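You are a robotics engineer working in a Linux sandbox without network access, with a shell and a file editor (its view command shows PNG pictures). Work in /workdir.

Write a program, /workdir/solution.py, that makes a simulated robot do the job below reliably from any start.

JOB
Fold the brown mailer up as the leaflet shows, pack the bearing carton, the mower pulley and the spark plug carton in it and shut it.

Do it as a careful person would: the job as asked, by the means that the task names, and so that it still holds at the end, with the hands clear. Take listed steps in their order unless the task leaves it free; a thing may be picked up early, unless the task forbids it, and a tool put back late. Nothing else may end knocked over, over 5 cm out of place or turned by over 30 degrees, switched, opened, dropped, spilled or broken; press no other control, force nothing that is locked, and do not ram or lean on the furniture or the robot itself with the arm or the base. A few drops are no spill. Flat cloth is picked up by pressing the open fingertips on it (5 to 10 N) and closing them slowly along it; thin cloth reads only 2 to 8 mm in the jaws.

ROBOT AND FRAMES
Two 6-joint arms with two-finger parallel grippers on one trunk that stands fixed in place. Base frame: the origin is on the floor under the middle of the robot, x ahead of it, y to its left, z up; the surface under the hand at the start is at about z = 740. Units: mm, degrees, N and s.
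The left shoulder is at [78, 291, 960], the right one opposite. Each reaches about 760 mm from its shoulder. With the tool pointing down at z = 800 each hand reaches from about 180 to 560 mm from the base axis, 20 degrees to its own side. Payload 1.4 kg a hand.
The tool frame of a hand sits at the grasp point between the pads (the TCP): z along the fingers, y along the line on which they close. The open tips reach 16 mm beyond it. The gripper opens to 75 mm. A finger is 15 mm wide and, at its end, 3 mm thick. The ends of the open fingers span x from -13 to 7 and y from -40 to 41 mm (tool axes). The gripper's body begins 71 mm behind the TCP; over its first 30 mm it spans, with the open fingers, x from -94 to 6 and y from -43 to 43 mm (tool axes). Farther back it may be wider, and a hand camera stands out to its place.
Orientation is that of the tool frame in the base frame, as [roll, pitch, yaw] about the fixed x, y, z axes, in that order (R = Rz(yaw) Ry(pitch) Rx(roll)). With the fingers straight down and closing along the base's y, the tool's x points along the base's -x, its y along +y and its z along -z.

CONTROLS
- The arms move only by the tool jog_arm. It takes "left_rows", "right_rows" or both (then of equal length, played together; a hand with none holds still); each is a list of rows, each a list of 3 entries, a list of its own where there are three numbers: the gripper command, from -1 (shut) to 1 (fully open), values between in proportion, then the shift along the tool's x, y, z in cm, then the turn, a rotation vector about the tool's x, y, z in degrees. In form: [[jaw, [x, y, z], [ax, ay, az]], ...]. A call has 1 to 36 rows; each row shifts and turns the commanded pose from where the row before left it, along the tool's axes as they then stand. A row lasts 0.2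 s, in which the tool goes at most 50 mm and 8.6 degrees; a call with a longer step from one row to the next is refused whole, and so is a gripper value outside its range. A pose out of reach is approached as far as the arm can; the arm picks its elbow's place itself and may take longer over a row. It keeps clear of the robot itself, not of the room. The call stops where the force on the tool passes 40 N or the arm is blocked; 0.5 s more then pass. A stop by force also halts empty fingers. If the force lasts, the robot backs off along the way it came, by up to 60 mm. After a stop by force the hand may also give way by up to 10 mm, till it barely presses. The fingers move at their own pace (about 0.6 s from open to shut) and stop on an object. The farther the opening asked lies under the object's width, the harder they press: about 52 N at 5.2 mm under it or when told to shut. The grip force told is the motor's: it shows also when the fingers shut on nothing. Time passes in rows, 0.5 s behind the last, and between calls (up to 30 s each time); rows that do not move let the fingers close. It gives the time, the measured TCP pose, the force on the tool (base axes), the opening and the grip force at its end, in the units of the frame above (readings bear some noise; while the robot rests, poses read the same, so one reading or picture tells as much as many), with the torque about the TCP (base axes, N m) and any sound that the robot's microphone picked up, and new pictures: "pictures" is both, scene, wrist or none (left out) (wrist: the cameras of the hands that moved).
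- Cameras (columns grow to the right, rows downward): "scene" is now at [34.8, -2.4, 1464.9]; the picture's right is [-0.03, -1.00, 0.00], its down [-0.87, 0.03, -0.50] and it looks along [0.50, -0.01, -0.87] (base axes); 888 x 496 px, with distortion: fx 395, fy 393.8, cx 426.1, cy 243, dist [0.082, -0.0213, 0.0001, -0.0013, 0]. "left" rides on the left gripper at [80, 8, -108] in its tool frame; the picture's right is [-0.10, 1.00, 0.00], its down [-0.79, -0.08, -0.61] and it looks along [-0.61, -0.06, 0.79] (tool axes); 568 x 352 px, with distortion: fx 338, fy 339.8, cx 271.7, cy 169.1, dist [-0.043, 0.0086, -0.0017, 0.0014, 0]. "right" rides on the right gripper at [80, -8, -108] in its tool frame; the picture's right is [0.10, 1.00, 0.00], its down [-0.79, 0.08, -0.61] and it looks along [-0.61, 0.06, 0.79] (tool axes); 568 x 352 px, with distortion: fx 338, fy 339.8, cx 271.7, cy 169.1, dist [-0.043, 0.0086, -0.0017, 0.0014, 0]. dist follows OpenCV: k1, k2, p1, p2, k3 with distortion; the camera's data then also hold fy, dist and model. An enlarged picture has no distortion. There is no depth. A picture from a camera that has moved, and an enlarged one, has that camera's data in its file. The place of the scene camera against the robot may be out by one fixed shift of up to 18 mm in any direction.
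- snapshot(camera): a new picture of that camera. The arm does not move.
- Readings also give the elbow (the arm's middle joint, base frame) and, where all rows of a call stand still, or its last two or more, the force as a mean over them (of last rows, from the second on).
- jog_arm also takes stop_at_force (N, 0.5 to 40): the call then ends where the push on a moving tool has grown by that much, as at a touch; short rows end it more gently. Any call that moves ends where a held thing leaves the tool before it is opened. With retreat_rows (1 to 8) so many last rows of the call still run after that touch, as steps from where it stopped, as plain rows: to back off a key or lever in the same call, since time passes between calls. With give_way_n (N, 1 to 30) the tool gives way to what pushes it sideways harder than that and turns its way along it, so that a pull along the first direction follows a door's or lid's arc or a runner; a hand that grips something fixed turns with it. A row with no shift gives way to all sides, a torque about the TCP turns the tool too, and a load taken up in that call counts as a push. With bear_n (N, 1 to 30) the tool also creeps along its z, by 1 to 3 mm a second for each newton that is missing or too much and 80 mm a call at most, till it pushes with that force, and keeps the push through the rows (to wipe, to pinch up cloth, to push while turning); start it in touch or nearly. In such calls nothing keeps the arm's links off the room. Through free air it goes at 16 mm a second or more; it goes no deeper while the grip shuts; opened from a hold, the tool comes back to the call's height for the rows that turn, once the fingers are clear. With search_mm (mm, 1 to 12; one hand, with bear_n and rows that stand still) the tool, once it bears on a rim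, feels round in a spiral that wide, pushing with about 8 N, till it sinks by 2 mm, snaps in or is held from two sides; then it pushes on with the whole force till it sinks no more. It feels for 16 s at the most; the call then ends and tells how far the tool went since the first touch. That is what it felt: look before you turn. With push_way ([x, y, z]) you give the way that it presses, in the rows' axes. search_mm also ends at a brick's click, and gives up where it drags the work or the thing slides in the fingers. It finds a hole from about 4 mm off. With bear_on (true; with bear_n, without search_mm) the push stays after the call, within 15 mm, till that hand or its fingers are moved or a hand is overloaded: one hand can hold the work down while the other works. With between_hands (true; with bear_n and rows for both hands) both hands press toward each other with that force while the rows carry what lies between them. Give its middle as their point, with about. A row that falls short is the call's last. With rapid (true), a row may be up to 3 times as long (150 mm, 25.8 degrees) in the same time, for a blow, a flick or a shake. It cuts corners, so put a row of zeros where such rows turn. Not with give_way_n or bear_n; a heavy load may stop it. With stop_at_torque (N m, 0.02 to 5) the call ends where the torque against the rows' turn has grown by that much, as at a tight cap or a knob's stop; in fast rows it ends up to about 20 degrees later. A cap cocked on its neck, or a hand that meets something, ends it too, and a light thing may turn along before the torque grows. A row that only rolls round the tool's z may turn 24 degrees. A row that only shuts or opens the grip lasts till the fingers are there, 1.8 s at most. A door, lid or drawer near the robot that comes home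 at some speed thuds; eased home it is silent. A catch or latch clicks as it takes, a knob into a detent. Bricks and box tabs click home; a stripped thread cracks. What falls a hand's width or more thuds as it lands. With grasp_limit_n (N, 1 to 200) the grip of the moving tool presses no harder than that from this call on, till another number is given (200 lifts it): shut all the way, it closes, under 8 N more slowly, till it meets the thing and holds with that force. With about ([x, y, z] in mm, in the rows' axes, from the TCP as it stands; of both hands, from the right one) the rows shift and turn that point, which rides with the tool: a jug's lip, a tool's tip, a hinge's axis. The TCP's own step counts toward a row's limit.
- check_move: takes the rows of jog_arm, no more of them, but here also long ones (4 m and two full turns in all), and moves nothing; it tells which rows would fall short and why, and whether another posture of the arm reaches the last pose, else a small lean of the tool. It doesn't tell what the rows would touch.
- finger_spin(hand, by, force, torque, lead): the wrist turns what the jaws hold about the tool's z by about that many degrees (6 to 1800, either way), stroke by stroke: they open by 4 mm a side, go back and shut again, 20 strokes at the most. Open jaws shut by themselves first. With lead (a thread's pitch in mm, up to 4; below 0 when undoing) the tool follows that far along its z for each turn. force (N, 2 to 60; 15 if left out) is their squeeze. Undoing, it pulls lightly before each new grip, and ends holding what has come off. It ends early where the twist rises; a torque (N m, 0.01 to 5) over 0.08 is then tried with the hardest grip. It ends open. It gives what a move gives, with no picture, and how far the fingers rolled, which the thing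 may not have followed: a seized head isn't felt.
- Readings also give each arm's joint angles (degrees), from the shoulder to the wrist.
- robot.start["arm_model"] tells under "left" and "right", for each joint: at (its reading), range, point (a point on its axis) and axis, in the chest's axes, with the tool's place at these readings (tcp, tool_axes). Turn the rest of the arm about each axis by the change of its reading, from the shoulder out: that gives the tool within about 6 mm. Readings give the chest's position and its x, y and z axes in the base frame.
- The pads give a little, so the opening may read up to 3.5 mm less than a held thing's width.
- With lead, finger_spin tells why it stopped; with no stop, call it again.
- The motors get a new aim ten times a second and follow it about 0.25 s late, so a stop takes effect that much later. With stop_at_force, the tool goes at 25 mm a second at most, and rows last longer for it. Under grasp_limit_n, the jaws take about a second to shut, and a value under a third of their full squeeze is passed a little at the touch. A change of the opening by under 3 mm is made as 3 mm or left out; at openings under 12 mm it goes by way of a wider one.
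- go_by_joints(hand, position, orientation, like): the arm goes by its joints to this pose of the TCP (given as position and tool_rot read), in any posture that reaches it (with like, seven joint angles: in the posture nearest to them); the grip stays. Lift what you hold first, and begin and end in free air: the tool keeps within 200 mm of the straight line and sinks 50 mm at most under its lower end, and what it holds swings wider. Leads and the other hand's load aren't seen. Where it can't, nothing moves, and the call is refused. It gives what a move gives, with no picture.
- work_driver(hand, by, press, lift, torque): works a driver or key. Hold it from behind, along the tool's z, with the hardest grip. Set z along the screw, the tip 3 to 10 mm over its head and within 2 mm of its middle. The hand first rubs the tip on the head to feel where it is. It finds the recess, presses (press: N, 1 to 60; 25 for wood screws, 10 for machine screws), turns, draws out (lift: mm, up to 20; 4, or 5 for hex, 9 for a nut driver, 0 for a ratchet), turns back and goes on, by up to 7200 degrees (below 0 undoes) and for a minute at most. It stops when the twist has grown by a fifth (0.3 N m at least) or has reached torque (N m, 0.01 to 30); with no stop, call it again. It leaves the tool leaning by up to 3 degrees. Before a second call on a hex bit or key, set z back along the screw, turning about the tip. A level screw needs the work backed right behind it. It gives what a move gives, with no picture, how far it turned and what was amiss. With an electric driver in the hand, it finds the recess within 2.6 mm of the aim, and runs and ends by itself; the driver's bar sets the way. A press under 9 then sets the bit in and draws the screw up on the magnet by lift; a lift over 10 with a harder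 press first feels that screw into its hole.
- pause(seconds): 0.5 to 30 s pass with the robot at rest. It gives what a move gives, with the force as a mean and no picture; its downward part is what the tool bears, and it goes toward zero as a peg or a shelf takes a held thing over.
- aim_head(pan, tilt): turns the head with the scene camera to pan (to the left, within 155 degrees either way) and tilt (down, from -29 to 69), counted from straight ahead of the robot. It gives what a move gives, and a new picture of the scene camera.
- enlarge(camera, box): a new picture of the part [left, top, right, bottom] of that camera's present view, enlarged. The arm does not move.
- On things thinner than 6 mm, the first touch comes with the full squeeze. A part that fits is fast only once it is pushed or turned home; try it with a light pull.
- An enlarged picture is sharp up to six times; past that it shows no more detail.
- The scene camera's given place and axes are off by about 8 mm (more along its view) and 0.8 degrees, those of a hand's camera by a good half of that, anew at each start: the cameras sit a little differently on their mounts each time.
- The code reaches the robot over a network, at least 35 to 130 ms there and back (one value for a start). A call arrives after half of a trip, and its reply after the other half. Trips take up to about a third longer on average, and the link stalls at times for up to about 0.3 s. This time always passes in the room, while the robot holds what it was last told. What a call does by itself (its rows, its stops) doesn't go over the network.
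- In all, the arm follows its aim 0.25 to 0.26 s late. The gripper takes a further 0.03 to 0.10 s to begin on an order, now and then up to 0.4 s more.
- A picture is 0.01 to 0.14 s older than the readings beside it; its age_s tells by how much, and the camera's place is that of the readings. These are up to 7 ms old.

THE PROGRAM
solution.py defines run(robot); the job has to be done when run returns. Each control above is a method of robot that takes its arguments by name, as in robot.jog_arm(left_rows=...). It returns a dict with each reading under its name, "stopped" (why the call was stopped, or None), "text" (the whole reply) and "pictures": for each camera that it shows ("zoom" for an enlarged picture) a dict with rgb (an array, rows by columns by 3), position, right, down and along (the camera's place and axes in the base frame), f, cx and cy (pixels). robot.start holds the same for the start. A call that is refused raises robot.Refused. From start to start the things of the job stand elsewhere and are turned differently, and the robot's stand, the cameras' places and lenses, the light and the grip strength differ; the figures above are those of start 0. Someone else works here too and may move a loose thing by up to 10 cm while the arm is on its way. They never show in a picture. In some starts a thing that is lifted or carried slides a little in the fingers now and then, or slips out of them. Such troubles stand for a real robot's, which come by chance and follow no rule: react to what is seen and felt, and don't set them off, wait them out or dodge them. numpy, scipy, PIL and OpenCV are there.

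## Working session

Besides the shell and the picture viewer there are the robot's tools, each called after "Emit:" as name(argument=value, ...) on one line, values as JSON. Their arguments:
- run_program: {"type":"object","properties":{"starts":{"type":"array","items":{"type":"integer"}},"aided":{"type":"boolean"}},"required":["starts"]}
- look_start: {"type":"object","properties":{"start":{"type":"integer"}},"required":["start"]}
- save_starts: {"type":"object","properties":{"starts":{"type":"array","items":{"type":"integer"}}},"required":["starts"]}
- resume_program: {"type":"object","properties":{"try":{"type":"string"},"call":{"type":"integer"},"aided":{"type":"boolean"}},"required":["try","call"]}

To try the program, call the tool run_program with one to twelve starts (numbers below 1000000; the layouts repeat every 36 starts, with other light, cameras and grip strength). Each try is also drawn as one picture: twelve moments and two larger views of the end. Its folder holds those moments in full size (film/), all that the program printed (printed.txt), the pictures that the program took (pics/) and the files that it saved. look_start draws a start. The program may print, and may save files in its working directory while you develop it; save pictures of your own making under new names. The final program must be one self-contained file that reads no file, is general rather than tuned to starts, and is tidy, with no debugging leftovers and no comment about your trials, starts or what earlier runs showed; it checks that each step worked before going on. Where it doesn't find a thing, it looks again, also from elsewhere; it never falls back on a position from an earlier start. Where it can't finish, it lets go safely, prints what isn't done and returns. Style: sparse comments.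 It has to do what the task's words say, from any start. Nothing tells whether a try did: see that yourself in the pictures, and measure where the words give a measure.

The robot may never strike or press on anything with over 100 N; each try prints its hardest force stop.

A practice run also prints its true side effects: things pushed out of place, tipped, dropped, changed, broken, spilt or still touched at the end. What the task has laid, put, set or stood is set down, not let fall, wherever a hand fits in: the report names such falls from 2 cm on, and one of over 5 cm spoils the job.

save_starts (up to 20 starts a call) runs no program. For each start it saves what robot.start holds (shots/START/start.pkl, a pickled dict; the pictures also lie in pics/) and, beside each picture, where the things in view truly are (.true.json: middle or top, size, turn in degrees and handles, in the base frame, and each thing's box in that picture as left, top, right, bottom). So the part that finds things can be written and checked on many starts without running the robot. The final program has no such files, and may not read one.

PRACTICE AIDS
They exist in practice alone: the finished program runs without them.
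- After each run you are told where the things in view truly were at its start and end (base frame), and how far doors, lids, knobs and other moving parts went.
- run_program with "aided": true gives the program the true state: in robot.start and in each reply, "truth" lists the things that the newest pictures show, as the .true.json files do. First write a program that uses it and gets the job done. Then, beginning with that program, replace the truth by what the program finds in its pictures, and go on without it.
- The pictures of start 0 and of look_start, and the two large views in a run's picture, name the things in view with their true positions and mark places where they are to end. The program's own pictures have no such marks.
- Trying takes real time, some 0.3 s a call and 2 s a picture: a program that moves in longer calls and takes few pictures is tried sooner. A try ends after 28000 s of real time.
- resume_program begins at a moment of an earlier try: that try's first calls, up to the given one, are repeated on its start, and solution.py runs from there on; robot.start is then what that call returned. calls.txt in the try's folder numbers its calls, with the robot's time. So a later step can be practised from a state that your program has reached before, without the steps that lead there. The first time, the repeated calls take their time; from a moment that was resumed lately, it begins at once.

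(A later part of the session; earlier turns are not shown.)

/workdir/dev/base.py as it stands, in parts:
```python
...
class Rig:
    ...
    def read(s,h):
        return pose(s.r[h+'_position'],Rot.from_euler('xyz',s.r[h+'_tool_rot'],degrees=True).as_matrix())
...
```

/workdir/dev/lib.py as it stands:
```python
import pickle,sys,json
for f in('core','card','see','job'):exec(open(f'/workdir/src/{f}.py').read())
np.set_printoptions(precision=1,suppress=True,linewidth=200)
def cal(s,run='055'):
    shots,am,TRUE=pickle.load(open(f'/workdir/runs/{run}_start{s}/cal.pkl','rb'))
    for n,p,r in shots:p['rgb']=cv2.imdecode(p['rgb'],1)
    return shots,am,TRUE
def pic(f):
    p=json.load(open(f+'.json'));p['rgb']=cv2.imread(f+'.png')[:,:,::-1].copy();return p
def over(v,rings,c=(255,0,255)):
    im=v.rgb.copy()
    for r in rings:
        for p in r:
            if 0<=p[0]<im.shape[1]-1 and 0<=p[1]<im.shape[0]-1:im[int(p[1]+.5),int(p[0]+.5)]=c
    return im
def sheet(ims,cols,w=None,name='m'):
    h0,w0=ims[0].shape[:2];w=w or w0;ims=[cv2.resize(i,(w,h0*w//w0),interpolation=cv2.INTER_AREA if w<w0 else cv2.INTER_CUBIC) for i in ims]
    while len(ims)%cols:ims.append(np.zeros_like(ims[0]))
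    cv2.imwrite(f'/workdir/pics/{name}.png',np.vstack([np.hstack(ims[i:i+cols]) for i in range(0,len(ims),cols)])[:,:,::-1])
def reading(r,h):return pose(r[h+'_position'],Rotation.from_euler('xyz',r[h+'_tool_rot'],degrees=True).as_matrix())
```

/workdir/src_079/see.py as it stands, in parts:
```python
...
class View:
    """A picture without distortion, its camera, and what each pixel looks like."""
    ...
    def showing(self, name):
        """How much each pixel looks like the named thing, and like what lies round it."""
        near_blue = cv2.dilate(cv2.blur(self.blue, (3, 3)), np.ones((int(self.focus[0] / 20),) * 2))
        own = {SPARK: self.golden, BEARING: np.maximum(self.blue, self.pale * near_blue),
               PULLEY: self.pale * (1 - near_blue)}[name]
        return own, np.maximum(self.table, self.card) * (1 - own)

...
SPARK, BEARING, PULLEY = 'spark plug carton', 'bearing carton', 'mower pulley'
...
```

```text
truly, parts that move: brown mailer right back ear turns from 90 (shut) to 0 (open) degrees: 0 at the start, -31.8 to 144.1 on the way, 90 at the end; brown mailer right outer wall turns from 90 (shut) to 0 (open) degrees: 0 at the start, 0 to 90.4 on the way, 89.6 at the end; brown mailer left back ear turns from 90 (shut) to 0 (open) degrees: 0 at the start, -32.8 to 147.1 on the way, 89.6 at the end; brown mailer back wall turns from 90 (shut) to 0 (open) degrees: -0 at the start, -0.5 to 128.3 on the way, 91.1 at the end; brown mailer right wall top turns from 90 (shut) to 0 (open) degrees: 0 at the start, -0.1 to 99.2 on the way, 88.7 at the end; brown mailer left inner wall turns from 90 (shut) to 0 (open) degrees: 0 at the start, 0 to 107.9 on the way, 88.7 at the end; brown mailer left wall top turns from 90 (shut) to 0 (open) degrees: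 0 at the start, -0.1 to 99.6 on the way, 90.7 at the end; brown mailer right lid wing turns from 90 (shut) to 0 (open) degrees: 0 at the start, -5.8 to 172 on the way, 102.8 at the end
DONE

start 43: the program ran to its end; ended at 987 s after 668 calls; force stops 0; side effects: none; picture: runs/079_start43/film.png
truly, at the start (base frame, mm): brown mailer middle [367.0, -46.0, 741.0], turned -90.0 degrees; bearing carton middle [418.0, 270.0, 748.0], turned 34.0 degrees; brown mailer inside top [371.0, -46.0, 743.0], turned -90.0 degrees; mower pulley middle [452.0, -342.0, 748.0], turned -23.0 degrees; spark plug carton middle [492.0, 403.0, 749.0], turned -170.0 degrees; brown mailer front wall middle [268.0, -45.0, 741.0], turned to 0.0 degrees (shut 90.0, open 0.0); brown mailer right front ear middle [268.0, -180.0, 741.0], turned to -0.0 degrees (shut 90.0, open 0.0); brown mailer right outer wall middle [367.0, -188.0, 741.0], turned to 0.0 degrees (shut 90.0, open 0.0); brown mailer right wall top middle [366.0, -225.0, 741.0], turned to 0.0 degrees (shut 90.0, open 0.0); brown mailer back wall middle [467.0, -46.0, 741.0], turned to -0.0 degrees (shut 90.0, open 0.0); brown mailer right back ear middle [465.0, -181.0, 741.0], turned to 0.0 degrees (shut 90.0, open 0.0); brown mailer right inner wall middle [366.0, -261.0, 741.0], turned to 0.0 degrees (shut 90.0, open 0.0); brown mailer left front ear middle [269.0, 90.0, 741.0], turned to -0.0 degrees (shut 90.0, open 0.0); brown mailer left outer wall middle [368.0, 96.0, 741.0], turned to 0.0 degrees (shut 90.0, open 0.0); brown mailer left wall top middle [368.0, 133.0, 741.0], turned to 0.0 degrees (shut 90.0, open 0.0); brown mailer left back ear middle [467.0, 89.0, 741.0], turned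 to 0.0 degrees (shut 90.0, open 0.0)
truly, at the end (base frame, mm): brown mailer middle [394.0, -10.0, 741.0], turned -78.0 degrees; bearing carton middle [386.0, 33.0, 751.0], turned 12.0 degrees; brown mailer right wall top middle [416.0, -113.0, 809.0], turned to 89.0 degrees (shut 90.0, open 0.0); brown mailer right front ear middle [379.0, -120.0, 774.0], turned to 89.6 degrees (shut 90.0, open 0.0); brown mailer left wall top middle [373.0, 93.0, 808.0], turned to 93.0 degrees (shut 90.0, open 0.0); brown mailer right outer wall middle [416.0, -116.0, 775.0], turned to 89.6 degrees (shut 90.0, open 0.0); brown mailer right inner wall middle [415.0, -109.0, 776.0], turned to 90.4 degrees (shut 90.0, open 0.0); brown mailer right lid wing middle [413.0, -99.0, 782.0], turned to 103.1 degrees (shut 90.0, open 0.0); brown mailer left outer wall middle [372.0, 96.0, 775.0], turned to 89.6 degrees (shut 90.0, open 0.0); brown mailer left inner wall middle [373.0, 89.0, 775.0], turned to 86.4 degrees (shut 90.0, open 0.0); brown mailer left front ear middle [337.0, 86.0, 774.0], turned to 89.6 degrees (shut 90.0, open 0.0); brown mailer left lid wing middle [375.0, 80.0, 782.0], turned to 103.2 degrees (shut 90.0, open 0.0); brown mailer lid middle [394.0, -10.0, 806.0], turned to 90.9 degrees (shut 90.0, open 0.0); brown mailer front wall middle [329.0, -23.0, 775.0], turned to 89.2 degrees (shut 90.0, open 0.0); brown mailer tuck flap middle [332.0, -23.0, 774.0], turned to 88.7 degrees (shut 90.0, open 0.0); brown mailer back wall middle [459.0, 4.0, 775.0], turned to 91.1 degrees (shut 90.0, open 0.0)
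truly, parts that move: brown mailer front wall turns from 90 (shut) to 0 (open) degrees: 0 at the start, -3.2 to 150.5 on the way, 89.2 at the end; brown mailer right front ear turns from 90 (shut) to 0 (open) degrees: -0 at the start, -34.6 to 150.7 on the way, 89.6 at the end; brown mailer right outer wall turns from 90 (shut) to 0 (open) degrees: 0 at the start, -1.8 to 90.4 on the way, 89.6 at the end; brown mailer right wall top turns from 90 (shut) to 0 (open) degrees: 0 at the start, -0.1 to 97.4 on the way, 89 at the end; brown mailer back wall turns from 90 (shut) to 0 (open) degrees: -0 at the start, -0.7 to 127.4 on the way, 91.1 at the end; brown mailer right back ear turns from 90 (shut) to 0 (open) degrees: 0 at the start, -32 to 143.8 on the way, 89.6 at the end; brown mailer right inner wall turns from 90 (shut) to 0 (open) degrees: 0 at the start, 0 to 109.6 on the way, 90.4 at the end; brown mailer left front ear turns from 90 (shut) to 0 (open) degrees: -0 at the start, -32.6 to 151 on the way, 89.6 at the end
DONE

start 45: the program ran to its end; ended at 1117 s after 748 calls; force stops 1, the hardest at 40 N; side effects: none; picture: runs/079_start45/film.png
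truly, at the start (base frame, mm): brown mailer middle [414.0, -40.0, 741.0], turned -116.0 degrees; bearing carton middle [575.0, 208.0, 748.0], turned -22.0 degrees; brown mailer inside top [418.0, -42.0, 743.0], turned -116.0 degrees; mower pulley middle [473.0, -323.0, 748.0], turned -135.0 degrees; spark plug carton middle [521.0, 380.0, 749.0], turned -83.0 degrees; brown mailer right front ear middle [267.0, -119.0, 741.0], turned to -0.0 degrees (shut 90.0, open 0.0); brown mailer left front ear middle [383.0, 124.0, 741.0], turned to -0.0 degrees (shut 90.0, open 0.0); brown mailer right outer wall middle [353.0, -168.0, 741.0], turned to 0.0 degrees (shut 90.0, open 0.0); brown mailer front wall middle [324.0, 3.0, 741.0], turned to 0.0 degrees (shut 90.0, open 0.0); brown mailer right wall top middle [337.0, -201.0, 741.0], turned to 0.0 degrees (shut 90.0, open 0.0); brown mailer right inner wall middle [321.0, -234.0, 741.0], turned to 0.0 degrees (shut 90.0, open 0.0); brown mailer left wall top middle [491.0, 121.0, 741.0], turned to 0.0 degrees (shut 90.0, open 0.0); brown mailer left outer wall middle [475.0, 88.0, 741.0], turned to 0.0 degrees (shut 90.0, open 0.0); brown mailer left inner wall middle [507.0, 154.0, 741.0], turned to 0.0 degrees (shut 90.0, open 0.0); brown mailer right back ear middle [445.0, -204.0, 741.0], turned to 0.0 degrees (shut 90.0, open 0.0); brown mailer back wall middle [504.0, -83.0, 741.0], turned to -0.0 degrees (shut 90.0, open 0.0)
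truly, at the end (base frame, mm): brown mailer middle [416.0, -20.0, 741.0], turned -88.0 degrees; bearing carton middle [420.0, 25.0, 751.0], turned -86.0 degrees; brown mailer left wall top middle [411.0, 86.0, 809.0], turned to 89.8 degrees (shut 90.0, open 0.0); brown mailer right wall top middle [421.0, -125.0, 808.0], turned to 93.6 degrees (shut 90.0, open 0.0); brown mailer left front ear middle [375.0, 84.0, 774.0], turned to 89.6 degrees (shut 90.0, open 0.0); brown mailer left outer wall middle [411.0, 89.0, 775.0], turned to 89.6 degrees (shut 90.0, open 0.0); brown mailer right front ear middle [384.0, -126.0, 774.0], turned to 89.6 degrees (shut 90.0, open 0.0); brown mailer left inner wall middle [412.0, 82.0, 776.0], turned to 89.6 degrees (shut 90.0, open 0.0); brown mailer right outer wall middle [421.0, -128.0, 775.0], turned to 89.6 degrees (shut 90.0, open 0.0); brown mailer left lid wing middle [412.0, 72.0, 782.0], turned to 103.2 degrees (shut 90.0, open 0.0); brown mailer right inner wall middle [420.0, -121.0, 775.0], turned to 85.8 degrees (shut 90.0, open 0.0); brown mailer right lid wing middle [420.0, -111.0, 782.0], turned to 102.9 degrees (shut 90.0, open 0.0); brown mailer lid middle [416.0, -20.0, 806.0], turned to 90.9 degrees (shut 90.0, open 0.0); brown mailer front wall middle [349.0, -22.0, 775.0], turned to 89.2 degrees (shut 90.0, open 0.0); brown mailer tuck flap middle [352.0, -22.0, 774.0], turned to 88.7 degrees (shut 90.0, open 0.0); brown mailer back wall middle [482.0, -17.0, 775.0], turned to 91.1 degrees (shut 90.0, open 0.0)
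truly, parts that move: brown mailer right front ear turns from 90 (shut) to 0 (open) degrees: -0 at the start, -33.1 to 150.4 on the way, 89.6 at the end; brown mailer left front ear turns from 90 (shut) to 0 (open) degrees: -0 at the start, -33.1 to 149.2 on the way, 89.6 at the end; brown mailer right outer wall turns from 90 (shut) to 0 (open) degrees: 0 at the start, -2.7 to 90.4 on the way, 89.6 at the end; brown mailer front wall turns from 90 (shut) to 0 (open) degrees: 0 at the start, -2.4 to 150.4 on the way, 89.2 at the end; brown mailer right wall top turns from 90 (shut) to 0 (open) degrees: 0 at the start, -0.1 to 99.3 on the way, 93.6 at the end; brown mailer right inner wall turns from 90 (shut) to 0 (open) degrees: 0 at the start, 0 to 106.5 on the way, 85.8 at the end; brown mailer left wall top turns from 90 (shut) to 0 (open) degrees: 0 at the start, -0.1 to 99.8 on the way, 89.8 at the end; brown mailer left outer wall turns from 90 (shut) to 0 (open) degrees: 0 at the start, -3.6 to 90.4 on the way, 89.6 at the end
DONE

start 46: the program ran to its end; ended at 1033 s after 668 calls; force stops 0; side effects: none; picture: runs/079_start46/film.png
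truly, at the start (base frame, mm): brown mailer middle [404.0, 58.0, 741.0], turned -77.0 degrees; bearing carton middle [528.0, 290.0, 748.0], turned -109.0 degrees; brown mailer inside top [408.0, 59.0, 743.0], turned -77.0 degrees; mower pulley middle [612.0, -262.0, 748.0], turned 143.0 degrees; spark plug carton middle [437.0, 425.0, 749.0], turned -170.0 degrees; brown mailer right front ear middle [337.0, -96.0, 741.0], turned to -0.0 degrees (shut 90.0, open 0.0); brown mailer front wall middle [307.0, 36.0, 741.0], turned to 0.0 degrees (shut 90.0, open 0.0); brown mailer left front ear middle [278.0, 168.0, 741.0], turned to -0.0 degrees (shut 90.0, open 0.0); brown mailer right outer wall middle [435.0, -81.0, 741.0], turned to 0.0 degrees (shut 90.0, open 0.0); brown mailer left outer wall middle [373.0, 196.0, 741.0], turned to 0.0 degrees (shut 90.0, open 0.0); brown mailer left wall top middle [365.0, 232.0, 741.0], turned to 0.0 degrees (shut 90.0, open 0.0); brown mailer right wall top middle [443.0, -117.0, 741.0], turned to 0.0 degrees (shut 90.0, open 0.0); brown mailer left inner wall middle [357.0, 268.0, 741.0], turned to 0.0 degrees (shut 90.0, open 0.0); brown mailer right inner wall middle [451.0, -152.0, 741.0], turned to 0.0 degrees (shut 90.0, open 0.0); brown mailer left back ear middle [471.0, 211.0, 741.0], turned to 0.0 degrees (shut 90.0, open 0.0); brown mailer right back ear middle [530.0, -52.0, 741.0], turned to 0.0 degrees (shut 90.0, open 0.0)
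truly, at the end (base frame, mm): brown mailer middle [398.0, 0.0, 741.0], turned -78.0 degrees; bearing carton middle [392.0, 42.0, 751.0], turned -169.0 degrees; brown mailer right wall top middle [419.0, -103.0, 809.0], turned to 90.0 degrees (shut 90.0, open 0.0); brown mailer right front ear middle [382.0, -111.0, 774.0], turned to 89.6 degrees (shut 90.0, open 0.0); brown mailer left wall top middle [377.0, 103.0, 809.0], turned to 90.4 degrees (shut 90.0, open 0.0); brown mailer right outer wall middle [419.0, -107.0, 775.0], turned to 89.6 degrees (shut 90.0, open 0.0); brown mailer right inner wall middle [418.0, -100.0, 775.0], turned to 89.4 degrees (shut 90.0, open 0.0); brown mailer right lid wing middle [416.0, -90.0, 782.0], turned to 103.1 degrees (shut 90.0, open 0.0); brown mailer left outer wall middle [376.0, 106.0, 775.0], turned to 89.6 degrees (shut 90.0, open 0.0); brown mailer left front ear middle [340.0, 95.0, 774.0], turned to 89.6 degrees (shut 90.0, open 0.0); brown mailer left inner wall middle [377.0, 99.0, 775.0], turned to 89.0 degrees (shut 90.0, open 0.0); brown mailer left lid wing middle [379.0, 89.0, 782.0], turned to 103.2 degrees (shut 90.0, open 0.0); brown mailer front wall middle [332.0, -14.0, 775.0], turned to 89.2 degrees (shut 90.0, open 0.0); brown mailer lid middle [398.0, 0.0, 806.0], turned to 90.9 degrees (shut 90.0, open 0.0); brown mailer tuck flap middle [335.0, -13.0, 774.0], turned to 88.7 degrees (shut 90.0, open 0.0); brown mailer back wall middle [462.0, 13.0, 775.0], turned to 91.1 degrees (shut 90.0, open 0.0)
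truly, parts that move: brown mailer right front ear turns from 90 (shut) to 0 (open) degrees: -0 at the start, -34.5 to 150.7 on the way, 89.6 at the end; brown mailer front wall turns from 90 (shut) to 0 (open) degrees: 0 at the start, -3.4 to 150.6 on the way, 89.2 at the end; brown mailer left front ear turns from 90 (shut) to 0 (open) degrees: -0 at the start, -32.5 to 150.7 on the way, 89.6 at the end; brown mailer right outer wall turns from 90 (shut) to 0 (open) degrees: 0 at the start, -0.8 to 90.4 on the way, 89.6 at the end; brown mailer left outer wall turns from 90 (shut) to 0 (open) degrees: 0 at the start, -3.9 to 90.4 on the way, 89.6 at the end; brown mailer left wall top turns from 90 (shut) to 0 (open) degrees: 0 at the start, -0.1 to 99.7 on the way, 90.4 at the end; brown mailer right wall top turns from 90 (shut) to 0 (open) degrees: 0 at the start, -0.1 to 99.6 on the way, 90 at the end; brown mailer left inner wall turns from 90 (shut) to 0 (open) degrees: 0 at the start, 0 to 106.4 on the way, 89 at the end
DONE

start 49: the program ran to its end; ended at 1081 s after 711 calls; force stops 0; side effects: none; picture: runs/079_start49/film.png
truly, at the start (base frame, mm): brown mailer middle [477.0, -64.0, 741.0], turned 1.0 degrees; bearing carton middle [383.0, 391.0, 748.0], turned 54.0 degrees; brown mailer inside top [477.0, -60.0, 743.0], turned 1.0 degrees; mower pulley middle [388.0, -251.0, 748.0], turned -158.0 degrees; spark plug carton middle [560.0, 352.0, 749.0], turned 3.0 degrees; brown mailer left wall top middle [298.0, -67.0, 741.0], turned to 0.0 degrees (shut 90.0, open 0.0); brown mailer left outer wall middle [335.0, -67.0, 741.0], turned to 0.0 degrees (shut 90.0, open 0.0); brown mailer left front ear middle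 [344.0, -165.0, 741.0], turned to -0.0 degrees (shut 90.0, open 0.0); brown mailer left inner wall middle [262.0, -68.0, 741.0], turned to 0.0 degrees (shut 90.0, open 0.0); brown mailer left lid wing middle [351.0, 133.0, 741.0], turned to 0.0 degrees (shut 90.0, open 0.0); brown mailer left back ear middle [340.0, 32.0, 741.0], turned to 0.0 degrees (shut 90.0, open 0.0); brown mailer front wall middle [479.0, -164.0, 741.0], turned to 0.0 degrees (shut 90.0, open 0.0); brown mailer back wall middle [475.0, 36.0, 741.0], turned to -0.0 degrees (shut 90.0, open 0.0); brown mailer lid middle [473.0, 134.0, 741.0], turned to 0.0 degrees (shut 90.0, open 0.0); brown mailer tuck flap middle [471.0, 229.0, 741.0], turned to -0.0 degrees (shut 90.0, open 0.0); brown mailer right front ear middle [614.0, -160.0, 741.0], turned to -0.0 degrees (shut 90.0, open 0.0)
truly, at the end (base frame, mm): brown mailer middle [392.0, -5.0, 741.0], turned -85.0 degrees; bearing carton middle [392.0, 41.0, 751.0], turned 6.0 degrees; brown mailer right wall top middle [401.0, -110.0, 809.0], turned to 88.5 degrees (shut 90.0, open 0.0); brown mailer left wall top middle [382.0, 100.0, 808.0], turned to 92.4 degrees (shut 90.0, open 0.0); brown mailer right front ear middle [365.0, -113.0, 774.0], turned to 89.6 degrees (shut 90.0, open 0.0); brown mailer right outer wall middle [402.0, -113.0, 775.0], turned to 89.6 degrees (shut 90.0, open 0.0); brown mailer left outer wall middle [382.0, 103.0, 775.0], turned to 89.6 degrees (shut 90.0, open 0.0); brown mailer left front ear middle [345.0, 96.0, 774.0], turned to 89.6 degrees (shut 90.0, open 0.0); brown mailer right inner wall middle [401.0, -106.0, 776.0], turned to 90.9 degrees (shut 90.0, open 0.0); brown mailer left inner wall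 middle [382.0, 96.0, 775.0], turned to 86.9 degrees (shut 90.0, open 0.0); brown mailer right lid wing middle [400.0, -96.0, 782.0], turned to 102.8 degrees (shut 90.0, open 0.0); brown mailer left lid wing middle [383.0, 86.0, 782.0], turned to 103.2 degrees (shut 90.0, open 0.0); brown mailer lid middle [392.0, -5.0, 806.0], turned to 90.9 degrees (shut 90.0, open 0.0); brown mailer front wall middle [325.0, -11.0, 775.0], turned to 89.2 degrees (shut 90.0, open 0.0); brown mailer tuck flap middle [328.0, -11.0, 774.0], turned to 88.7 degrees (shut 90.0, open 0.0); brown mailer back wall middle [457.0, 1.0, 775.0], turned to 91.1 degrees (shut 90.0, open 0.0)
truly, parts that move: brown mailer left wall top turns from 90 (shut) to 0 (open) degrees: 0 at the start, -0.1 to 99.6 on the way, 92.4 at the end; brown mailer left outer wall turns from 90 (shut) to 0 (open) degrees: 0 at the start, -1.2 to 90.4 on the way, 89.6 at the end; brown mailer left front ear turns from 90 (shut) to 0 (open) degrees: -0 at the start, -32.5 to 150.3 on the way, 89.6 at the end; brown mailer left inner wall turns from 90 (shut) to 0 (open) degrees: 0 at the start, 0 to 108.4 on the way, 86.9 at the end; brown mailer left lid wing turns from 90 (shut) to 0 (open) degrees: 0 at the start, -2 to 172 on the way, 103.2 at the end; brown mailer left back ear turns from 90 (shut) to 0 (open) degrees: 0 at the start, -32.6 to 146.8 on the way, 90 at the end; brown mailer front wall turns from 90 (shut) to 0 (open) degrees: 0 at the start, -2.4 to 150.7 on the way, 89.2 at the end; brown mailer back wall turns from 90 (shut) to 0 (open) degrees: -0 at the start, -1 to 127.3 on the way, 91.1 at the end
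DONE

start 50: the program ran to its end; ended at 1044 s after 696 calls; force stops 0; side effects: none; picture: runs/079_start50/film.png
truly, at the start (base frame, mm): brown mailer middle [404.0, 30.0, 741.0], turned -103.0 degrees; bearing carton middle [528.0, 395.0, 748.0], turned 25.0 degrees; brown mailer inside top [408.0, 29.0, 743.0], turned -103.0 degrees; mower pulley middle [522.0, -257.0, 748.0], turned -150.0 degrees; spark plug carton middle [411.0, 325.0, 749.0], turned 174.0 degrees; brown mailer right inner wall middle [356.0, -179.0, 741.0], turned to 0.0 degrees (shut 90.0, open 0.0); brown mailer right wall top middle [364.0, -144.0, 741.0], turned to 0.0 degrees (shut 90.0, open 0.0); brown mailer right outer wall middle [372.0, -108.0, 741.0], turned to 0.0 degrees (shut 90.0, open 0.0); brown mailer right front ear middle [278.0, -79.0, 741.0], turned to -0.0 degrees (shut 90.0, open 0.0); brown mailer right back ear middle [470.0, -123.0, 741.0], turned to 0.0 degrees (shut 90.0, open 0.0); brown mailer left front ear middle [339.0, 184.0, 741.0], turned to -0.0 degrees (shut 90.0, open 0.0); brown mailer left inner wall middle [453.0, 240.0, 741.0], turned to 0.0 degrees (shut 90.0, open 0.0)
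truly, at the end (base frame, mm): brown mailer middle [408.0, -8.0, 741.0], turned -85.0 degrees; bearing carton middle [410.0, 40.0, 751.0], turned -86.0 degrees; brown mailer right wall top middle [417.0, -113.0, 809.0], turned to 90.4 degrees (shut 90.0, open 0.0); brown mailer left wall top middle [400.0, 97.0, 808.0], turned to 93.5 degrees (shut 90.0, open 0.0); brown mailer right front ear middle [380.0, -115.0, 774.0], turned to 89.6 degrees (shut 90.0, open 0.0); brown mailer right outer wall middle [417.0, -116.0, 775.0], turned to 89.6 degrees (shut 90.0, open 0.0); brown mailer left outer wall middle [399.0, 100.0, 775.0], turned to 89.6 degrees (shut 90.0, open 0.0); brown mailer left front ear middle [363.0, 94.0, 774.0], turned to 89.6 degrees (shut 90.0, open 0.0); brown mailer right inner wall middle [416.0, -109.0, 775.0], turned to 89.0 degrees (shut 90.0, open 0.0); brown mailer right lid wing middle [415.0, -99.0, 782.0], turned to 102.8 degrees (shut 90.0, open 0.0); brown mailer left inner wall middle [400.0, 93.0, 775.0], turned to 85.8 degrees (shut 90.0, open 0.0); brown mailer left lid wing middle [401.0, 83.0, 782.0], turned to 103.2 degrees (shut 90.0, open 0.0); brown mailer lid middle [408.0, -8.0, 806.0], turned to 90.9 degrees (shut 90.0, open 0.0); brown mailer front wall middle [341.0, -13.0, 775.0], turned to 89.2 degrees (shut 90.0, open 0.0); brown mailer tuck flap middle [344.0, -13.0, 774.0], turned to 88.7 degrees (shut 90.0, open 0.0); brown mailer back wall middle [474.0, -2.0, 775.0], turned to 91.1 degrees (shut 90.0, open 0.0)
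truly, parts that move: brown mailer right inner wall turns from 90 (shut) to 0 (open) degrees: 0 at the start, 0 to 110.2 on the way, 89 at the end; brown mailer right wall top turns from 90 (shut) to 0 (open) degrees: 0 at the start, -0.1 to 99.6 on the way, 90.4 at the end; brown mailer right outer wall turns from 90 (shut) to 0 (open) degrees: 0 at the start, -1.1 to 90.4 on the way, 89.6 at the end; brown mailer right front ear turns from 90 (shut) to 0 (open) degrees: -0 at the start, -33.4 to 150.9 on the way, 89.6 at the end; brown mailer right back ear turns from 90 (shut) to 0 (open) degrees: 0 at the start, -31.9 to 146.8 on the way, 89.6 at the end; brown mailer left front ear turns from 90 (shut) to 0 (open) degrees: -0 at the start, -33.5 to 150.9 on the way, 89.6 at the end; brown mailer left inner wall turns from 90 (shut) to 0 (open) degrees: 0 at the start, 0 to 106.4 on the way, 85.8 at the end; brown mailer left wall top turns from 90 (shut) to 0 (open) degrees: 0 at the start, -0.1 to 99.6 on the way, 93.5 at the end
DONE

start 51: the program ran to its end; ended at 118 s after 137 calls; force stops 0; side effects: none; picture: runs/079_start51/film.png
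truly, at the start (base frame, mm): brown mailer middle [438.0, 21.0, 741.0], turned -59.0 degrees; bearing carton middle [467.0, 273.0, 748.0], turned 169.0 degrees; brown mailer inside top [441.0, 23.0, 743.0], turned -59.0 degrees; mower pulley middle [386.0, -269.0, 748.0], turned 143.0 degrees; spark plug carton middle [412.0, 408.0, 749.0], turned 97.0 degrees; brown mailer front wall middle [352.0, -30.0, 741.0], turned to 0.0 degrees (shut 90.0, open 0.0); brown mailer left front ear middle [284.0, 86.0, 741.0], turned to -0.0 degrees (shut 90.0, open 0.0); brown mailer left inner wall middle [328.0, 206.0, 741.0], turned to 0.0 degrees (shut 90.0, open 0.0); brown mailer left wall top middle [346.0, 174.0, 741.0], turned to 0.0 degrees (shut 90.0, open 0.0); brown mailer right front ear middle [422.0, -146.0, 741.0], turned to -0.0 degrees (shut 90.0, open 0.0); brown mailer left outer wall middle [365.0, 143.0, 741.0], turned to 0.0 degrees (shut 90.0, open 0.0); brown mailer left back ear middle [454.0, 187.0, 741.0], turned to 0.0 degrees (shut 90.0, open 0.0); brown mailer right outer wall middle [510.0, -101.0, 741.0], turned to 0.0 degrees (shut 90.0, open 0.0); brown mailer right wall top middle [529.0, -133.0, 741.0], turned to 0.0 degrees (shut 90.0, open 0.0); brown mailer back wall middle [524.0, 72.0, 741.0], turned to -0.0 degrees (shut 90.0, open 0.0); brown mailer left lid wing middle [547.0, 228.0, 741.0], turned to 0.0 degrees (shut 90.0, open 0.0)
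truly, at the end (base frame, mm): brown mailer middle [438.0, 21.0, 741.0], turned -59.0 degrees; bearing carton middle [548.0, 466.0, 748.0], turned -168.0 degrees; brown mailer inside top [441.0, 23.0, 743.0], turned -59.0 degrees; mower pulley middle [386.0, -269.0, 748.0], turned 143.0 degrees; spark plug carton middle [406.0, 464.0, 749.0], turned 104.0 degrees; brown mailer left inner wall middle [328.0, 206.0, 741.0], turned to 0.0 degrees (shut 90.0, open 0.0); brown mailer left wall top middle [346.0, 174.0, 741.0], turned to 0.0 degrees (shut 90.0, open 0.0); brown mailer left back ear middle [454.0, 187.0, 741.0], turned to 0.0 degrees (shut 90.0, open 0.0); brown mailer left outer wall middle [365.0, 143.0, 741.0], turned to 0.0 degrees (shut 90.0, open 0.0); brown mailer left lid wing middle [547.0, 228.0, 741.0], turned to 0.0 degrees (shut 90.0, open 0.0); brown mailer right front ear middle [422.0, -146.0, 741.0], turned to -0.0 degrees (shut 90.0, open 0.0); brown mailer left front ear middle [284.0, 86.0, 741.0], turned to -0.0 degrees (shut 90.0, open 0.0); brown mailer right inner wall middle [548.0, -164.0, 741.0], turned to 0.0 degrees (shut 90.0, open 0.0); brown mailer right wall top middle [529.0, -133.0, 741.0], turned to 0.0 degrees (shut 90.0, open 0.0); brown mailer right outer wall middle [510.0, -101.0, 741.0], turned to 0.0 degrees (shut 90.0, open 0.0)
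truly, parts that move: brown mailer front wall turns from 90 (shut) to 0 (open) degrees: 0 at the start, 0 to 0 on the way, 0 at the end; brown mailer left front ear turns from 90 (shut) to 0 (open) degrees: -0 at the start, -0 to -0 on the way, -0 at the end; brown mailer left inner wall turns from 90 (shut) to 0 (open) degrees: 0 at the start, 0 to 0 on the way, 0 at the end; brown mailer left wall top turns from 90 (shut) to 0 (open) degrees: 0 at the start, 0 to 0 on the way, 0 at the end; brown mailer right front ear turns from 90 (shut) to 0 (open) degrees: -0 at the start, -0 to -0 on the way, -0 at the end; brown mailer left outer wall turns from 90 (shut) to 0 (open) degrees: 0 at the start, 0 to 0 on the way, 0 at the end; brown mailer left back ear turns from 90 (shut) to 0 (open) degrees: 0 at the start, 0 to 0 on the way, 0 at the end; brown mailer right outer wall turns from 90 (shut) to 0 (open) degrees: 0 at the start, 0 to 0 on the way, 0 at the end
FAILED in making room no room could be made round the mailer

start 52: the program ran to its end; ended at 1047 s after 675 calls; force stops 0; side effects: none; picture: runs/079_start52/film.png
truly, at the start (base frame, mm): brown mailer middle [355.0, -42.0, 741.0], turned -92.0 degrees; bearing carton middle [589.0, 314.0, 748.0], turned 68.0 degrees; brown mailer inside top [359.0, -42.0, 743.0], turned -92.0 degrees; mower pulley middle [491.0, -350.0, 748.0], turned 64.0 degrees; spark plug carton middle [554.0, 194.0, 749.0], turned 170.0 degrees; brown mailer right outer wall middle [350.0, -183.0, 741.0], turned to 0.0 degrees (shut 90.0, open 0.0); brown mailer right front ear middle [251.0, -173.0, 741.0], turned to -0.0 degrees (shut 90.0, open 0.0); brown mailer front wall middle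 [256.0, -38.0, 741.0], turned to 0.0 degrees (shut 90.0, open 0.0); brown mailer right wall top middle [348.0, -220.0, 741.0], turned to 0.0 degrees (shut 90.0, open 0.0); brown mailer right inner wall middle [347.0, -257.0, 741.0], turned to 0.0 degrees (shut 90.0, open 0.0); brown mailer right back ear middle [449.0, -180.0, 741.0], turned to 0.0 degrees (shut 90.0, open 0.0); brown mailer back wall middle [455.0, -46.0, 741.0], turned to -0.0 degrees (shut 90.0, open 0.0); brown mailer left front ear middle [262.0, 97.0, 741.0], turned to -0.0 degrees (shut 90.0, open 0.0); brown mailer left outer wall middle [361.0, 100.0, 741.0], turned to 0.0 degrees (shut 90.0, open 0.0); brown mailer right lid wing middle [550.0, -172.0, 741.0], turned to 0.0 degrees (shut 90.0, open 0.0); brown mailer lid middle [554.0, -49.0, 741.0], turned to -0.0 degrees (shut 90.0, open 0.0)
truly, at the end (base frame, mm): brown mailer middle [396.0, -30.0, 741.0], turned -86.0 degrees; bearing carton middle [397.0, 14.0, 751.0], turned 4.0 degrees; brown mailer right wall top middle [404.0, -135.0, 809.0], turned to 87.6 degrees (shut 90.0, open 0.0); brown mailer right front ear middle [367.0, -137.0, 774.0], turned to 89.6 degrees (shut 90.0, open 0.0); brown mailer right outer wall middle [404.0, -138.0, 775.0], turned to 89.6 degrees (shut 90.0, open 0.0); brown mailer right inner wall middle [403.0, -131.0, 776.0], turned to 91.8 degrees (shut 90.0, open 0.0); brown mailer right lid wing middle [403.0, -121.0, 782.0], turned to 102.8 degrees (shut 90.0, open 0.0); brown mailer left wall top middle [389.0, 75.0, 808.0], turned to 93.8 degrees (shut 90.0, open 0.0); brown mailer left outer wall middle [389.0, 78.0, 775.0], turned to 89.6 degrees (shut 90.0, open 0.0); brown mailer left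 front ear middle [352.0, 72.0, 774.0], turned to 89.6 degrees (shut 90.0, open 0.0); brown mailer left inner wall middle [390.0, 71.0, 775.0], turned to 85.6 degrees (shut 90.0, open 0.0); brown mailer left lid wing middle [390.0, 61.0, 782.0], turned to 103.2 degrees (shut 90.0, open 0.0); brown mailer lid middle [397.0, -30.0, 806.0], turned to 90.9 degrees (shut 90.0, open 0.0); brown mailer front wall middle [330.0, -35.0, 775.0], turned to 89.2 degrees (shut 90.0, open 0.0); brown mailer tuck flap middle [333.0, -34.0, 774.0], turned to 88.7 degrees (shut 90.0, open 0.0); brown mailer back wall middle [462.0, -26.0, 775.0], turned to 91.1 degrees (shut 90.0, open 0.0)
truly, parts that move: brown mailer right outer wall turns from 90 (shut) to 0 (open) degrees: 0 at the start, -0.8 to 90.4 on the way, 89.6 at the end; brown mailer right front ear turns from 90 (shut) to 0 (open) degrees: -0 at the start, -33.6 to 150.7 on the way, 89.6 at the end; brown mailer front wall turns from 90 (shut) to 0 (open) degrees: 0 at the start, -1.5 to 150.6 on the way, 89.2 at the end; brown mailer right wall top turns from 90 (shut) to 0 (open) degrees: 0 at the start, -0.1 to 99.5 on the way, 87.6 at the end; brown mailer right inner wall turns from 90 (shut) to 0 (open) degrees: 0 at the start, 0 to 109.3 on the way, 91.8 at the end; brown mailer right back ear turns from 90 (shut) to 0 (open) degrees: 0 at the start, -32.8 to 143.9 on the way, 89.6 at the end; brown mailer back wall turns from 90 (shut) to 0 (open) degrees: -0 at the start, -0 to 127.7 on the way, 91.1 at the end; brown mailer left front ear turns from 90 (shut) to 0 (open) degrees: -0 at the start, -33.1 to 150.4 on the way, 89.6 at the end
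DONE

start 53: the program ran to its end; ended at 1025 s after 674 calls; force stops 0; side effects: none; picture: runs/079_start53/film.png
truly, at the start (base frame, mm): brown mailer middle [331.0, -66.0, 741.0], turned -113.0 degrees; bearing carton middle [303.0, 299.0, 748.0], turned 11.0 degrees; brown mailer inside top [335.0, -67.0, 743.0], turned -113.0 degrees; mower pulley middle [298.0, -400.0, 748.0], turned -26.0 degrees; spark plug carton middle [568.0, 214.0, 749.0], turned 145.0 degrees; brown mailer right back ear middle [369.0, -229.0, 741.0], turned to 0.0 degrees (shut 90.0, open 0.0); brown mailer back wall middle [423.0, -105.0, 741.0], turned to -0.0 degrees (shut 90.0, open 0.0); brown mailer right outer wall middle [275.0, -196.0, 741.0], turned to 0.0 degrees (shut 90.0, open 0.0); brown mailer right wall top middle [261.0, -230.0, 741.0], turned to 0.0 degrees (shut 90.0, open 0.0); brown mailer right lid wing middle [467.0, -257.0, 741.0], turned to 0.0 degrees (shut 90.0, open 0.0); brown mailer right inner wall middle [246.0, -263.0, 741.0], turned to 0.0 degrees (shut 90.0, open 0.0); brown mailer left front ear middle [294.0, 97.0, 741.0], turned to -0.0 degrees (shut 90.0, open 0.0); brown mailer lid middle [514.0, -144.0, 741.0], turned to -0.0 degrees (shut 90.0, open 0.0); brown mailer right front ear middle [187.0, -151.0, 741.0], turned to -0.0 degrees (shut 90.0, open 0.0); brown mailer front wall middle [240.0, -26.0, 741.0], turned to 0.0 degrees (shut 90.0, open 0.0); brown mailer left wall top middle [402.0, 99.0, 741.0], turned to 0.0 degrees (shut 90.0, open 0.0)
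truly, at the end (base frame, mm): brown mailer middle [391.0, -19.0, 741.0], turned -89.0 degrees; bearing carton middle [397.0, 26.0, 751.0], turned -88.0 degrees; brown mailer left wall top middle [389.0, 86.0, 808.0], turned to 92.1 degrees (shut 90.0, open 0.0); brown mailer right wall top middle [393.0, -124.0, 809.0], turned to 89.8 degrees (shut 90.0, open 0.0); brown mailer left outer wall middle [389.0, 89.0, 775.0], turned to 89.6 degrees (shut 90.0, open 0.0); brown mailer right front ear middle [356.0, -125.0, 774.0], turned to 89.6 degrees (shut 90.0, open 0.0); brown mailer left front ear middle [352.0, 85.0, 774.0], turned to 89.6 degrees (shut 90.0, open 0.0); brown mailer right outer wall middle [393.0, -128.0, 775.0], turned to 89.6 degrees (shut 90.0, open 0.0); brown mailer left inner wall middle [389.0, 82.0, 775.0], turned to 87.3 degrees (shut 90.0, open 0.0); brown mailer right inner wall middle [393.0, -121.0, 776.0], turned to 89.6 degrees (shut 90.0, open 0.0); brown mailer left lid wing middle [389.0, 72.0, 782.0], turned to 103.2 degrees (shut 90.0, open 0.0); brown mailer right lid wing middle [393.0, -111.0, 782.0], turned to 102.9 degrees (shut 90.0, open 0.0); brown mailer lid middle [391.0, -19.0, 806.0], turned to 90.9 degrees (shut 90.0, open 0.0); brown mailer front wall middle [324.0, -21.0, 775.0], turned to 89.2 degrees (shut 90.0, open 0.0); brown mailer tuck flap middle [327.0, -21.0, 774.0], turned to 88.7 degrees (shut 90.0, open 0.0); brown mailer back wall middle [457.0, -18.0, 775.0], turned to 91.1 degrees (shut 90.0, open 0.0)
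truly, parts that move: brown mailer right back ear turns from 90 (shut) to 0 (open) degrees: 0 at the start, -32.8 to 143.8 on the way, 89.6 at the end; brown mailer back wall turns from 90 (shut) to 0 (open) degrees: -0 at the start, -1.5 to 127.6 on the way, 91.1 at the end; brown mailer right outer wall turns from 90 (shut) to 0 (open) degrees: 0 at the start, -2.1 to 90.4 on the way, 89.6 at the end; brown mailer right wall top turns from 90 (shut) to 0 (open) degrees: 0 at the start, -0.1 to 99.3 on the way, 89.8 at the end; brown mailer right lid wing turns from 90 (shut) to 0 (open) degrees: 0 at the start, -22.1 to 172 on the way, 102.9 at the end; brown mailer right inner wall turns from 90 (shut) to 0 (open) degrees: 0 at the start, 0 to 109 on the way, 89.6 at the end; brown mailer left front ear turns from 90 (shut) to 0 (open) degrees: -0 at the start, -34.3 to 150.9 on the way, 89.6 at the end; brown mailer lid turns from 90 (shut) to 0 (open) degrees: -0 at the start, -4.7 to 90.9 on the way, 90.9 at the end
DONE

start 55: the program ran to its end; ended at 1104 s after 798 calls; force stops 0; side effects: none; picture: runs/079_start55/film.png
truly, at the start (base frame, mm): brown mailer middle [328.0, 70.0, 741.0], turned -69.0 degrees; bearing carton middle [535.0, 364.0, 748.0], turned -177.0 degrees; brown mailer inside top [332.0, 72.0, 743.0], turned -69.0 degrees; mower pulley middle [418.0, -434.0, 748.0], turned 130.0 degrees; spark plug carton middle [281.0, 415.0, 749.0], turned 180.0 degrees; brown mailer right front ear middle [286.0, -92.0, 741.0], turned to -0.0 degrees (shut 90.0, open 0.0); brown mailer right outer wall middle [380.0, -62.0, 741.0], turned to 0.0 degrees (shut 90.0, open 0.0); brown mailer right wall top middle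 [394.0, -96.0, 741.0], turned to 0.0 degrees (shut 90.0, open 0.0); brown mailer right inner wall middle [407.0, -130.0, 741.0], turned to 0.0 degrees (shut 90.0, open 0.0); brown mailer left inner wall middle [250.0, 270.0, 741.0], turned to 0.0 degrees (shut 90.0, open 0.0); brown mailer left back ear middle [371.0, 232.0, 741.0], turned to 0.0 degrees (shut 90.0, open 0.0); brown mailer front wall middle [236.0, 34.0, 741.0], turned to 0.0 degrees (shut 90.0, open 0.0); brown mailer left wall top middle [263.0, 237.0, 741.0], turned to 0.0 degrees (shut 90.0, open 0.0); brown mailer left outer wall middle [276.0, 202.0, 741.0], turned to 0.0 degrees (shut 90.0, open 0.0); brown mailer right back ear middle [470.0, -19.0, 741.0], turned to 0.0 degrees (shut 90.0, open 0.0); brown mailer left lid wing middle [470.0, 257.0, 741.0], turned to 0.0 degrees (shut 90.0, open 0.0)
truly, at the end (base frame, mm): brown mailer middle [400.0, -12.0, 741.0], turned -92.0 degrees; bearing carton middle [540.0, 466.0, 748.0], turned -166.0 degrees; brown mailer inside top [404.0, -12.0, 743.0], turned -92.0 degrees; mower pulley middle [418.0, -434.0, 748.0], turned 130.0 degrees; spark plug carton middle [303.0, 445.0, 749.0], turned -172.0 degrees; brown mailer left lid wing middle [474.0, 107.0, 875.0], turned to 0.1 degrees (shut 90.0, open 0.0); brown mailer right lid wing middle [464.0, -137.0, 875.0], turned to 0.1 degrees (shut 90.0, open 0.0); brown mailer left wall top middle [405.0, 93.0, 808.0], turned to 92.3 degrees (shut 90.0, open 0.0); brown mailer right wall top middle [396.0, -117.0, 809.0], turned to 90.2 degrees (shut 90.0, open 0.0); brown mailer left outer wall middle [405.0, 97.0, 775.0], turned to 89.6 degrees (shut 90.0, open 0.0); brown mailer left inner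 wall middle [405.0, 89.0, 775.0], turned to 87.1 degrees (shut 90.0, open 0.0); brown mailer left back ear middle [442.0, 92.0, 774.0], turned to 89.6 degrees (shut 90.0, open 0.0); brown mailer right front ear middle [359.0, -115.0, 774.0], turned to 89.6 degrees (shut 90.0, open 0.0); brown mailer right outer wall middle [396.0, -120.0, 775.0], turned to 89.6 degrees (shut 90.0, open 0.0); brown mailer right inner wall middle [396.0, -113.0, 775.0], turned to 89.2 degrees (shut 90.0, open 0.0); brown mailer tuck flap middle [472.0, -15.0, 968.0], turned to -0.0 degrees (shut 90.0, open 0.0)
truly, parts that move: brown mailer right front ear turns from 90 (shut) to 0 (open) degrees: -0 at the start, -33.6 to 150.7 on the way, 89.6 at the end; brown mailer right outer wall turns from 90 (shut) to 0 (open) degrees: 0 at the start, -0.6 to 90.4 on the way, 89.6 at the end; brown mailer right wall top turns from 90 (shut) to 0 (open) degrees: 0 at the start, -0.1 to 99.4 on the way, 90.2 at the end; brown mailer right inner wall turns from 90 (shut) to 0 (open) degrees: 0 at the start, 0 to 108.9 on the way, 89.2 at the end; brown mailer left inner wall turns from 90 (shut) to 0 (open) degrees: 0 at the start, 0 to 108.3 on the way, 87.1 at the end; brown mailer left back ear turns from 90 (shut) to 0 (open) degrees: 0 at the start, -33 to 146.5 on the way, 89.6 at the end; brown mailer front wall turns from 90 (shut) to 0 (open) degrees: 0 at the start, -3.1 to 150.7 on the way, 89.2 at the end; brown mailer left wall top turns from 90 (shut) to 0 (open) degrees: 0 at the start, -0.1 to 99.8 on the way, 92.3 at the end
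FAILED in packing the spark plug carton could not be packed
```

```bash
cd /workdir; cp -r src src_079; head -40 runs/079_start51/log.txt | cut -c1-150; echo ....; sed -n '/== the left side/,$p' runs/079_start55/log.txt | head -24 | cut -c1-170; grep -E 'things|eye|spot' runs/079_start55/log.txt | head -20
```

```text
cal 0.65 [ 0.3 -0.7  0.8  2.6  1.9  0.9] [ 0.8 -0.7  0.7  1.1 -0.1 -2.4] [ -5.6  20.5 -21.3]
== finding the mailer #28 27s (0,0,0,0/0)
  spot s 392,416 0.83
  spot b 452,280 0.83
  spot m 372,-272 0.83
  things 395,410 451,275 374,-267
  eye s 1,1 0.78 0.98
  spot s 388,472 0.84
  spot b 452,280 0.83
  spot m 372,-272 0.83
  things 388,466 451,275 374,-267
  eye b 0,1 0.60 0.89
  spot s 388,472 0.85
  spot b 532,472 0.84
  spot m 372,-272 0.83
  things 388,466 529,468 374,-267
  eye m 1,0 0.37 0.55
  spot s 388,472 0.84
  spot b 532,472 0.84
  spot m 372,-272 0.83
  things 388,466 529,468 374,-267
  eye m 2,0 0.36 0.59
  spot s 388,472 0.85
  spot b 532,472 0.84
  spot m 372,-272 0.83
  things 388,466 529,468 374,-267
  eye m 2,0 0.38 0.60
  spot s 388,472 0.85
  spot b 532,472 0.84
  spot m 372,-272 0.83
  things 388,466 529,468 374,-267
  eye m 2,0 0.36 0.50
  spot s 388,472 0.85
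  spot b 532,472 0.84
  spot m 372,-272 0.83
  things 388,466 529,468 374,-267
  eye m 2,0 0.36 0.55
  spot s 388,472 0.84
  spot b 532,472 0.85
  spot m 372,-272 0.83
....
== the left side #478 759s (0,1,0,1/0)
  saw 397,-8,-92 e0,-1,-1 0.88
  inside s 0.04
  spot s 288,472 0.78
  at s -472,-121 495
  eye s -1,3 0.78 0.79
got #488 771s (0,1,0,1/0) L[-474,-122,6 e1,0,1 w29]
 >> left hand OOR: row 1 (row 1: the arm would meet the robot's body; short by 16.0 mm and 1.0 degrees)
 >> left hand OOR: row 1 (row 1: the arm would meet the robot's body; short by 40.0 mm and 2.0 degrees)
 >> left hand OOR: row 1 (row 1: the arm would meet the robot's body; short by 40.0 mm and 2.0 degrees)
 >> left hand OOR: row 1 (row 1: the arm would meet the robot's body; short by 39.0 mm and 2.0 degrees)
 >> left hand OOR: row 1 (row 1: the arm would meet the robot's body; short by 40.0 mm and 2.0 degrees)
 >> left hand OOR: row 1 (row 1: the arm would meet the robot's body; short by 40.0 mm and 2.0 degrees)
  saw 397,-8,-92 e0,-1,-1 0.88
 >> left hand OOR: row 1 (row 1: the arm would meet the robot's body; short by 36.0 mm and 2.0 degrees)
 >> left hand OOR: row 1 (row 1: the arm would meet the robot's body; short by 37.0 mm and 2.0 degrees)
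 >> left hand OOR: row 1 (row 1: the arm would meet the robot's body; short by 37.0 mm and 2.0 degrees)
 >> left hand OOR: row 1 (row 1: the arm would meet the robot's body; short by 37.0 mm and 2.0 degrees)
 >> left hand OOR: row 1 (row 1: the arm would meet the robot's body; short by 37.0 mm and 2.0 degrees)
 >> left hand OOR: row 1 (row 1: the arm would meet the robot's body; short by 37.0 mm and 2.0 degrees)
over #503 783s (0,1,0,1/0) L[-450,-115,26 e29,6,-11 w29]
  saw 397,-8,-92 e0,-1,-1 0.88
 >> left hand OOR: row 1 (row 1: the arm would meet the robot's body; short by 16.0 mm and 0.0 degrees)
 >> left hand OOR: row 1 (row 1: the arm would meet the robot's body; short by 31.0 mm and 1.0 degrees)
  spot s 272,420 0.75
  spot b 528,368 0.87
  spot m 420,-432 0.81
  things 275,414 526,366 419,-429
  eye s -1,2 0.79 0.95
  spot s 288,472 0.78
  spot b 528,368 0.87
  spot m 420,-432 0.80
  things 290,468 526,366 419,-429
  eye b 0,1 0.62 0.86
  spot s 288,472 0.78
  spot b 532,472 0.85
  spot m 420,-432 0.81
  things 290,468 530,467 419,-429
  spot s 288,472 0.78
  eye s -1,3 0.78 0.79
  spot s 296,452 0.79
  eye s -2,2 0.77 0.91
  spot s 296,452 0.79
  eye s -3,1 0.79 0.90
```

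```bash
cd /workdir; ls runs/079_start51/pics | grep right | head; grep -h 'eye m' runs/07[89]_start*/log.txt | grep -v '0.3[678]' | awk '{printf "%s/%s ",$4,$5}'; echo;  grep -h 'eye b' runs/07[89]_start*/log.txt | awk '{printf "%s/%s ",$4,$5}'; echo; grep -h 'eye s' runs/07[89]_start*/log.txt | awk '{printf "%s/%s ",$4,$5}'; f=$(ls runs/079_start51/pics/*right.png | tail -1); python3 - $f <<'E'
import sys
exec(open('/workdir/dev/lib.py').read())
v=View(pic(sys.argv[1][:-4]));own,ar=v.showing(PULLEY)
sheet([v.rgb,np.uint8(np.dstack([own,ar,v.card])*255)],2)
E
```

```text
000_right.json
000_right.png
006_right.json
006_right.png
009_right.json
009_right.png
013_right.json
013_right.png
016_right.json
016_right.png
0.72/1.00 0.75/1.00 0.79/1.00 0.84/1.00 0.79/1.00 0.75/1.00 0.80/0.99 0.76/0.98 0.79/1.00 0.74/1.00 0.75/1.00 0.78/1.00 0.81/1.00 0.79/1.00 0.81/1.00 0.74/1.00 0.77/1.00 0.76/0.98 0.84/1.00 0.84/1.00 0.83/1.00 0.76/1.00 0.78/0.99 0.70/0.94 0.78/0.96 0.76/1.00 0.80/0.99 0.75/1.00 0.76/0.97 0.79/1.00 0.84/1.00 0.77/1.00 0.78/1.00 
0.63/0.86 0.56/0.88 0.51/0.74 0.60/1.00 0.64/0.84 0.55/0.97 0.57/0.86 0.71/0.88 0.70/0.83 0.62/1.00 0.68/1.00 0.55/0.94 0.61/0.91 0.65/0.89 0.66/0.88 0.69/0.90 0.56/0.84 0.59/0.88 0.62/0.87 0.55/0.81 0.64/0.67 0.66/0.78 0.57/0.68 0.60/0.78 0.74/1.00 0.74/0.98 0.63/0.69 0.63/0.69 0.68/0.98 0.69/0.89 0.60/0.89 0.61/0.88 0.65/0.96 0.60/0.89 0.68/0.95 0.62/0.86 
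0.70/0.82 0.79/0.89 0.77/0.78 0.55/0.87 0.56/0.97 0.65/0.99 0.75/0.80 0.69/0.62 0.65/0.99 0.87/0.98 0.85/0.97 0.84/0.93 0.70/1.00 0.78/0.93 0.77/0.99 0.80/0.81 0.74/0.95 0.76/0.76 0.76/0.98 0.80/0.59 0.71/0.97 0.71/0.86 0.67/0.84 0.78/0.84 0.80/0.65 0.87/0.87 0.80/0.96 0.84/1.00 0.77/0.71 0.82/0.57 0.74/0.83 0.80/0.81 0.73/0.78 0.82/0.70 0.78/0.98 0.68/0.94 0.79/0.74 0.66/0.99 0.72/0.81 0.79/0.95 0.78/0.79 0.77/0.91 0.79/0.90 0.78/0.89 0.79/0.91 0.77/0.87 0.77/0.88 0.78/0.91 0.78/0.89 0.77/0.91 0.78/0.91 0.79/0.96 0.79/0.84 0.78/0.89 0.78/0.90 0.78/0.91 
```

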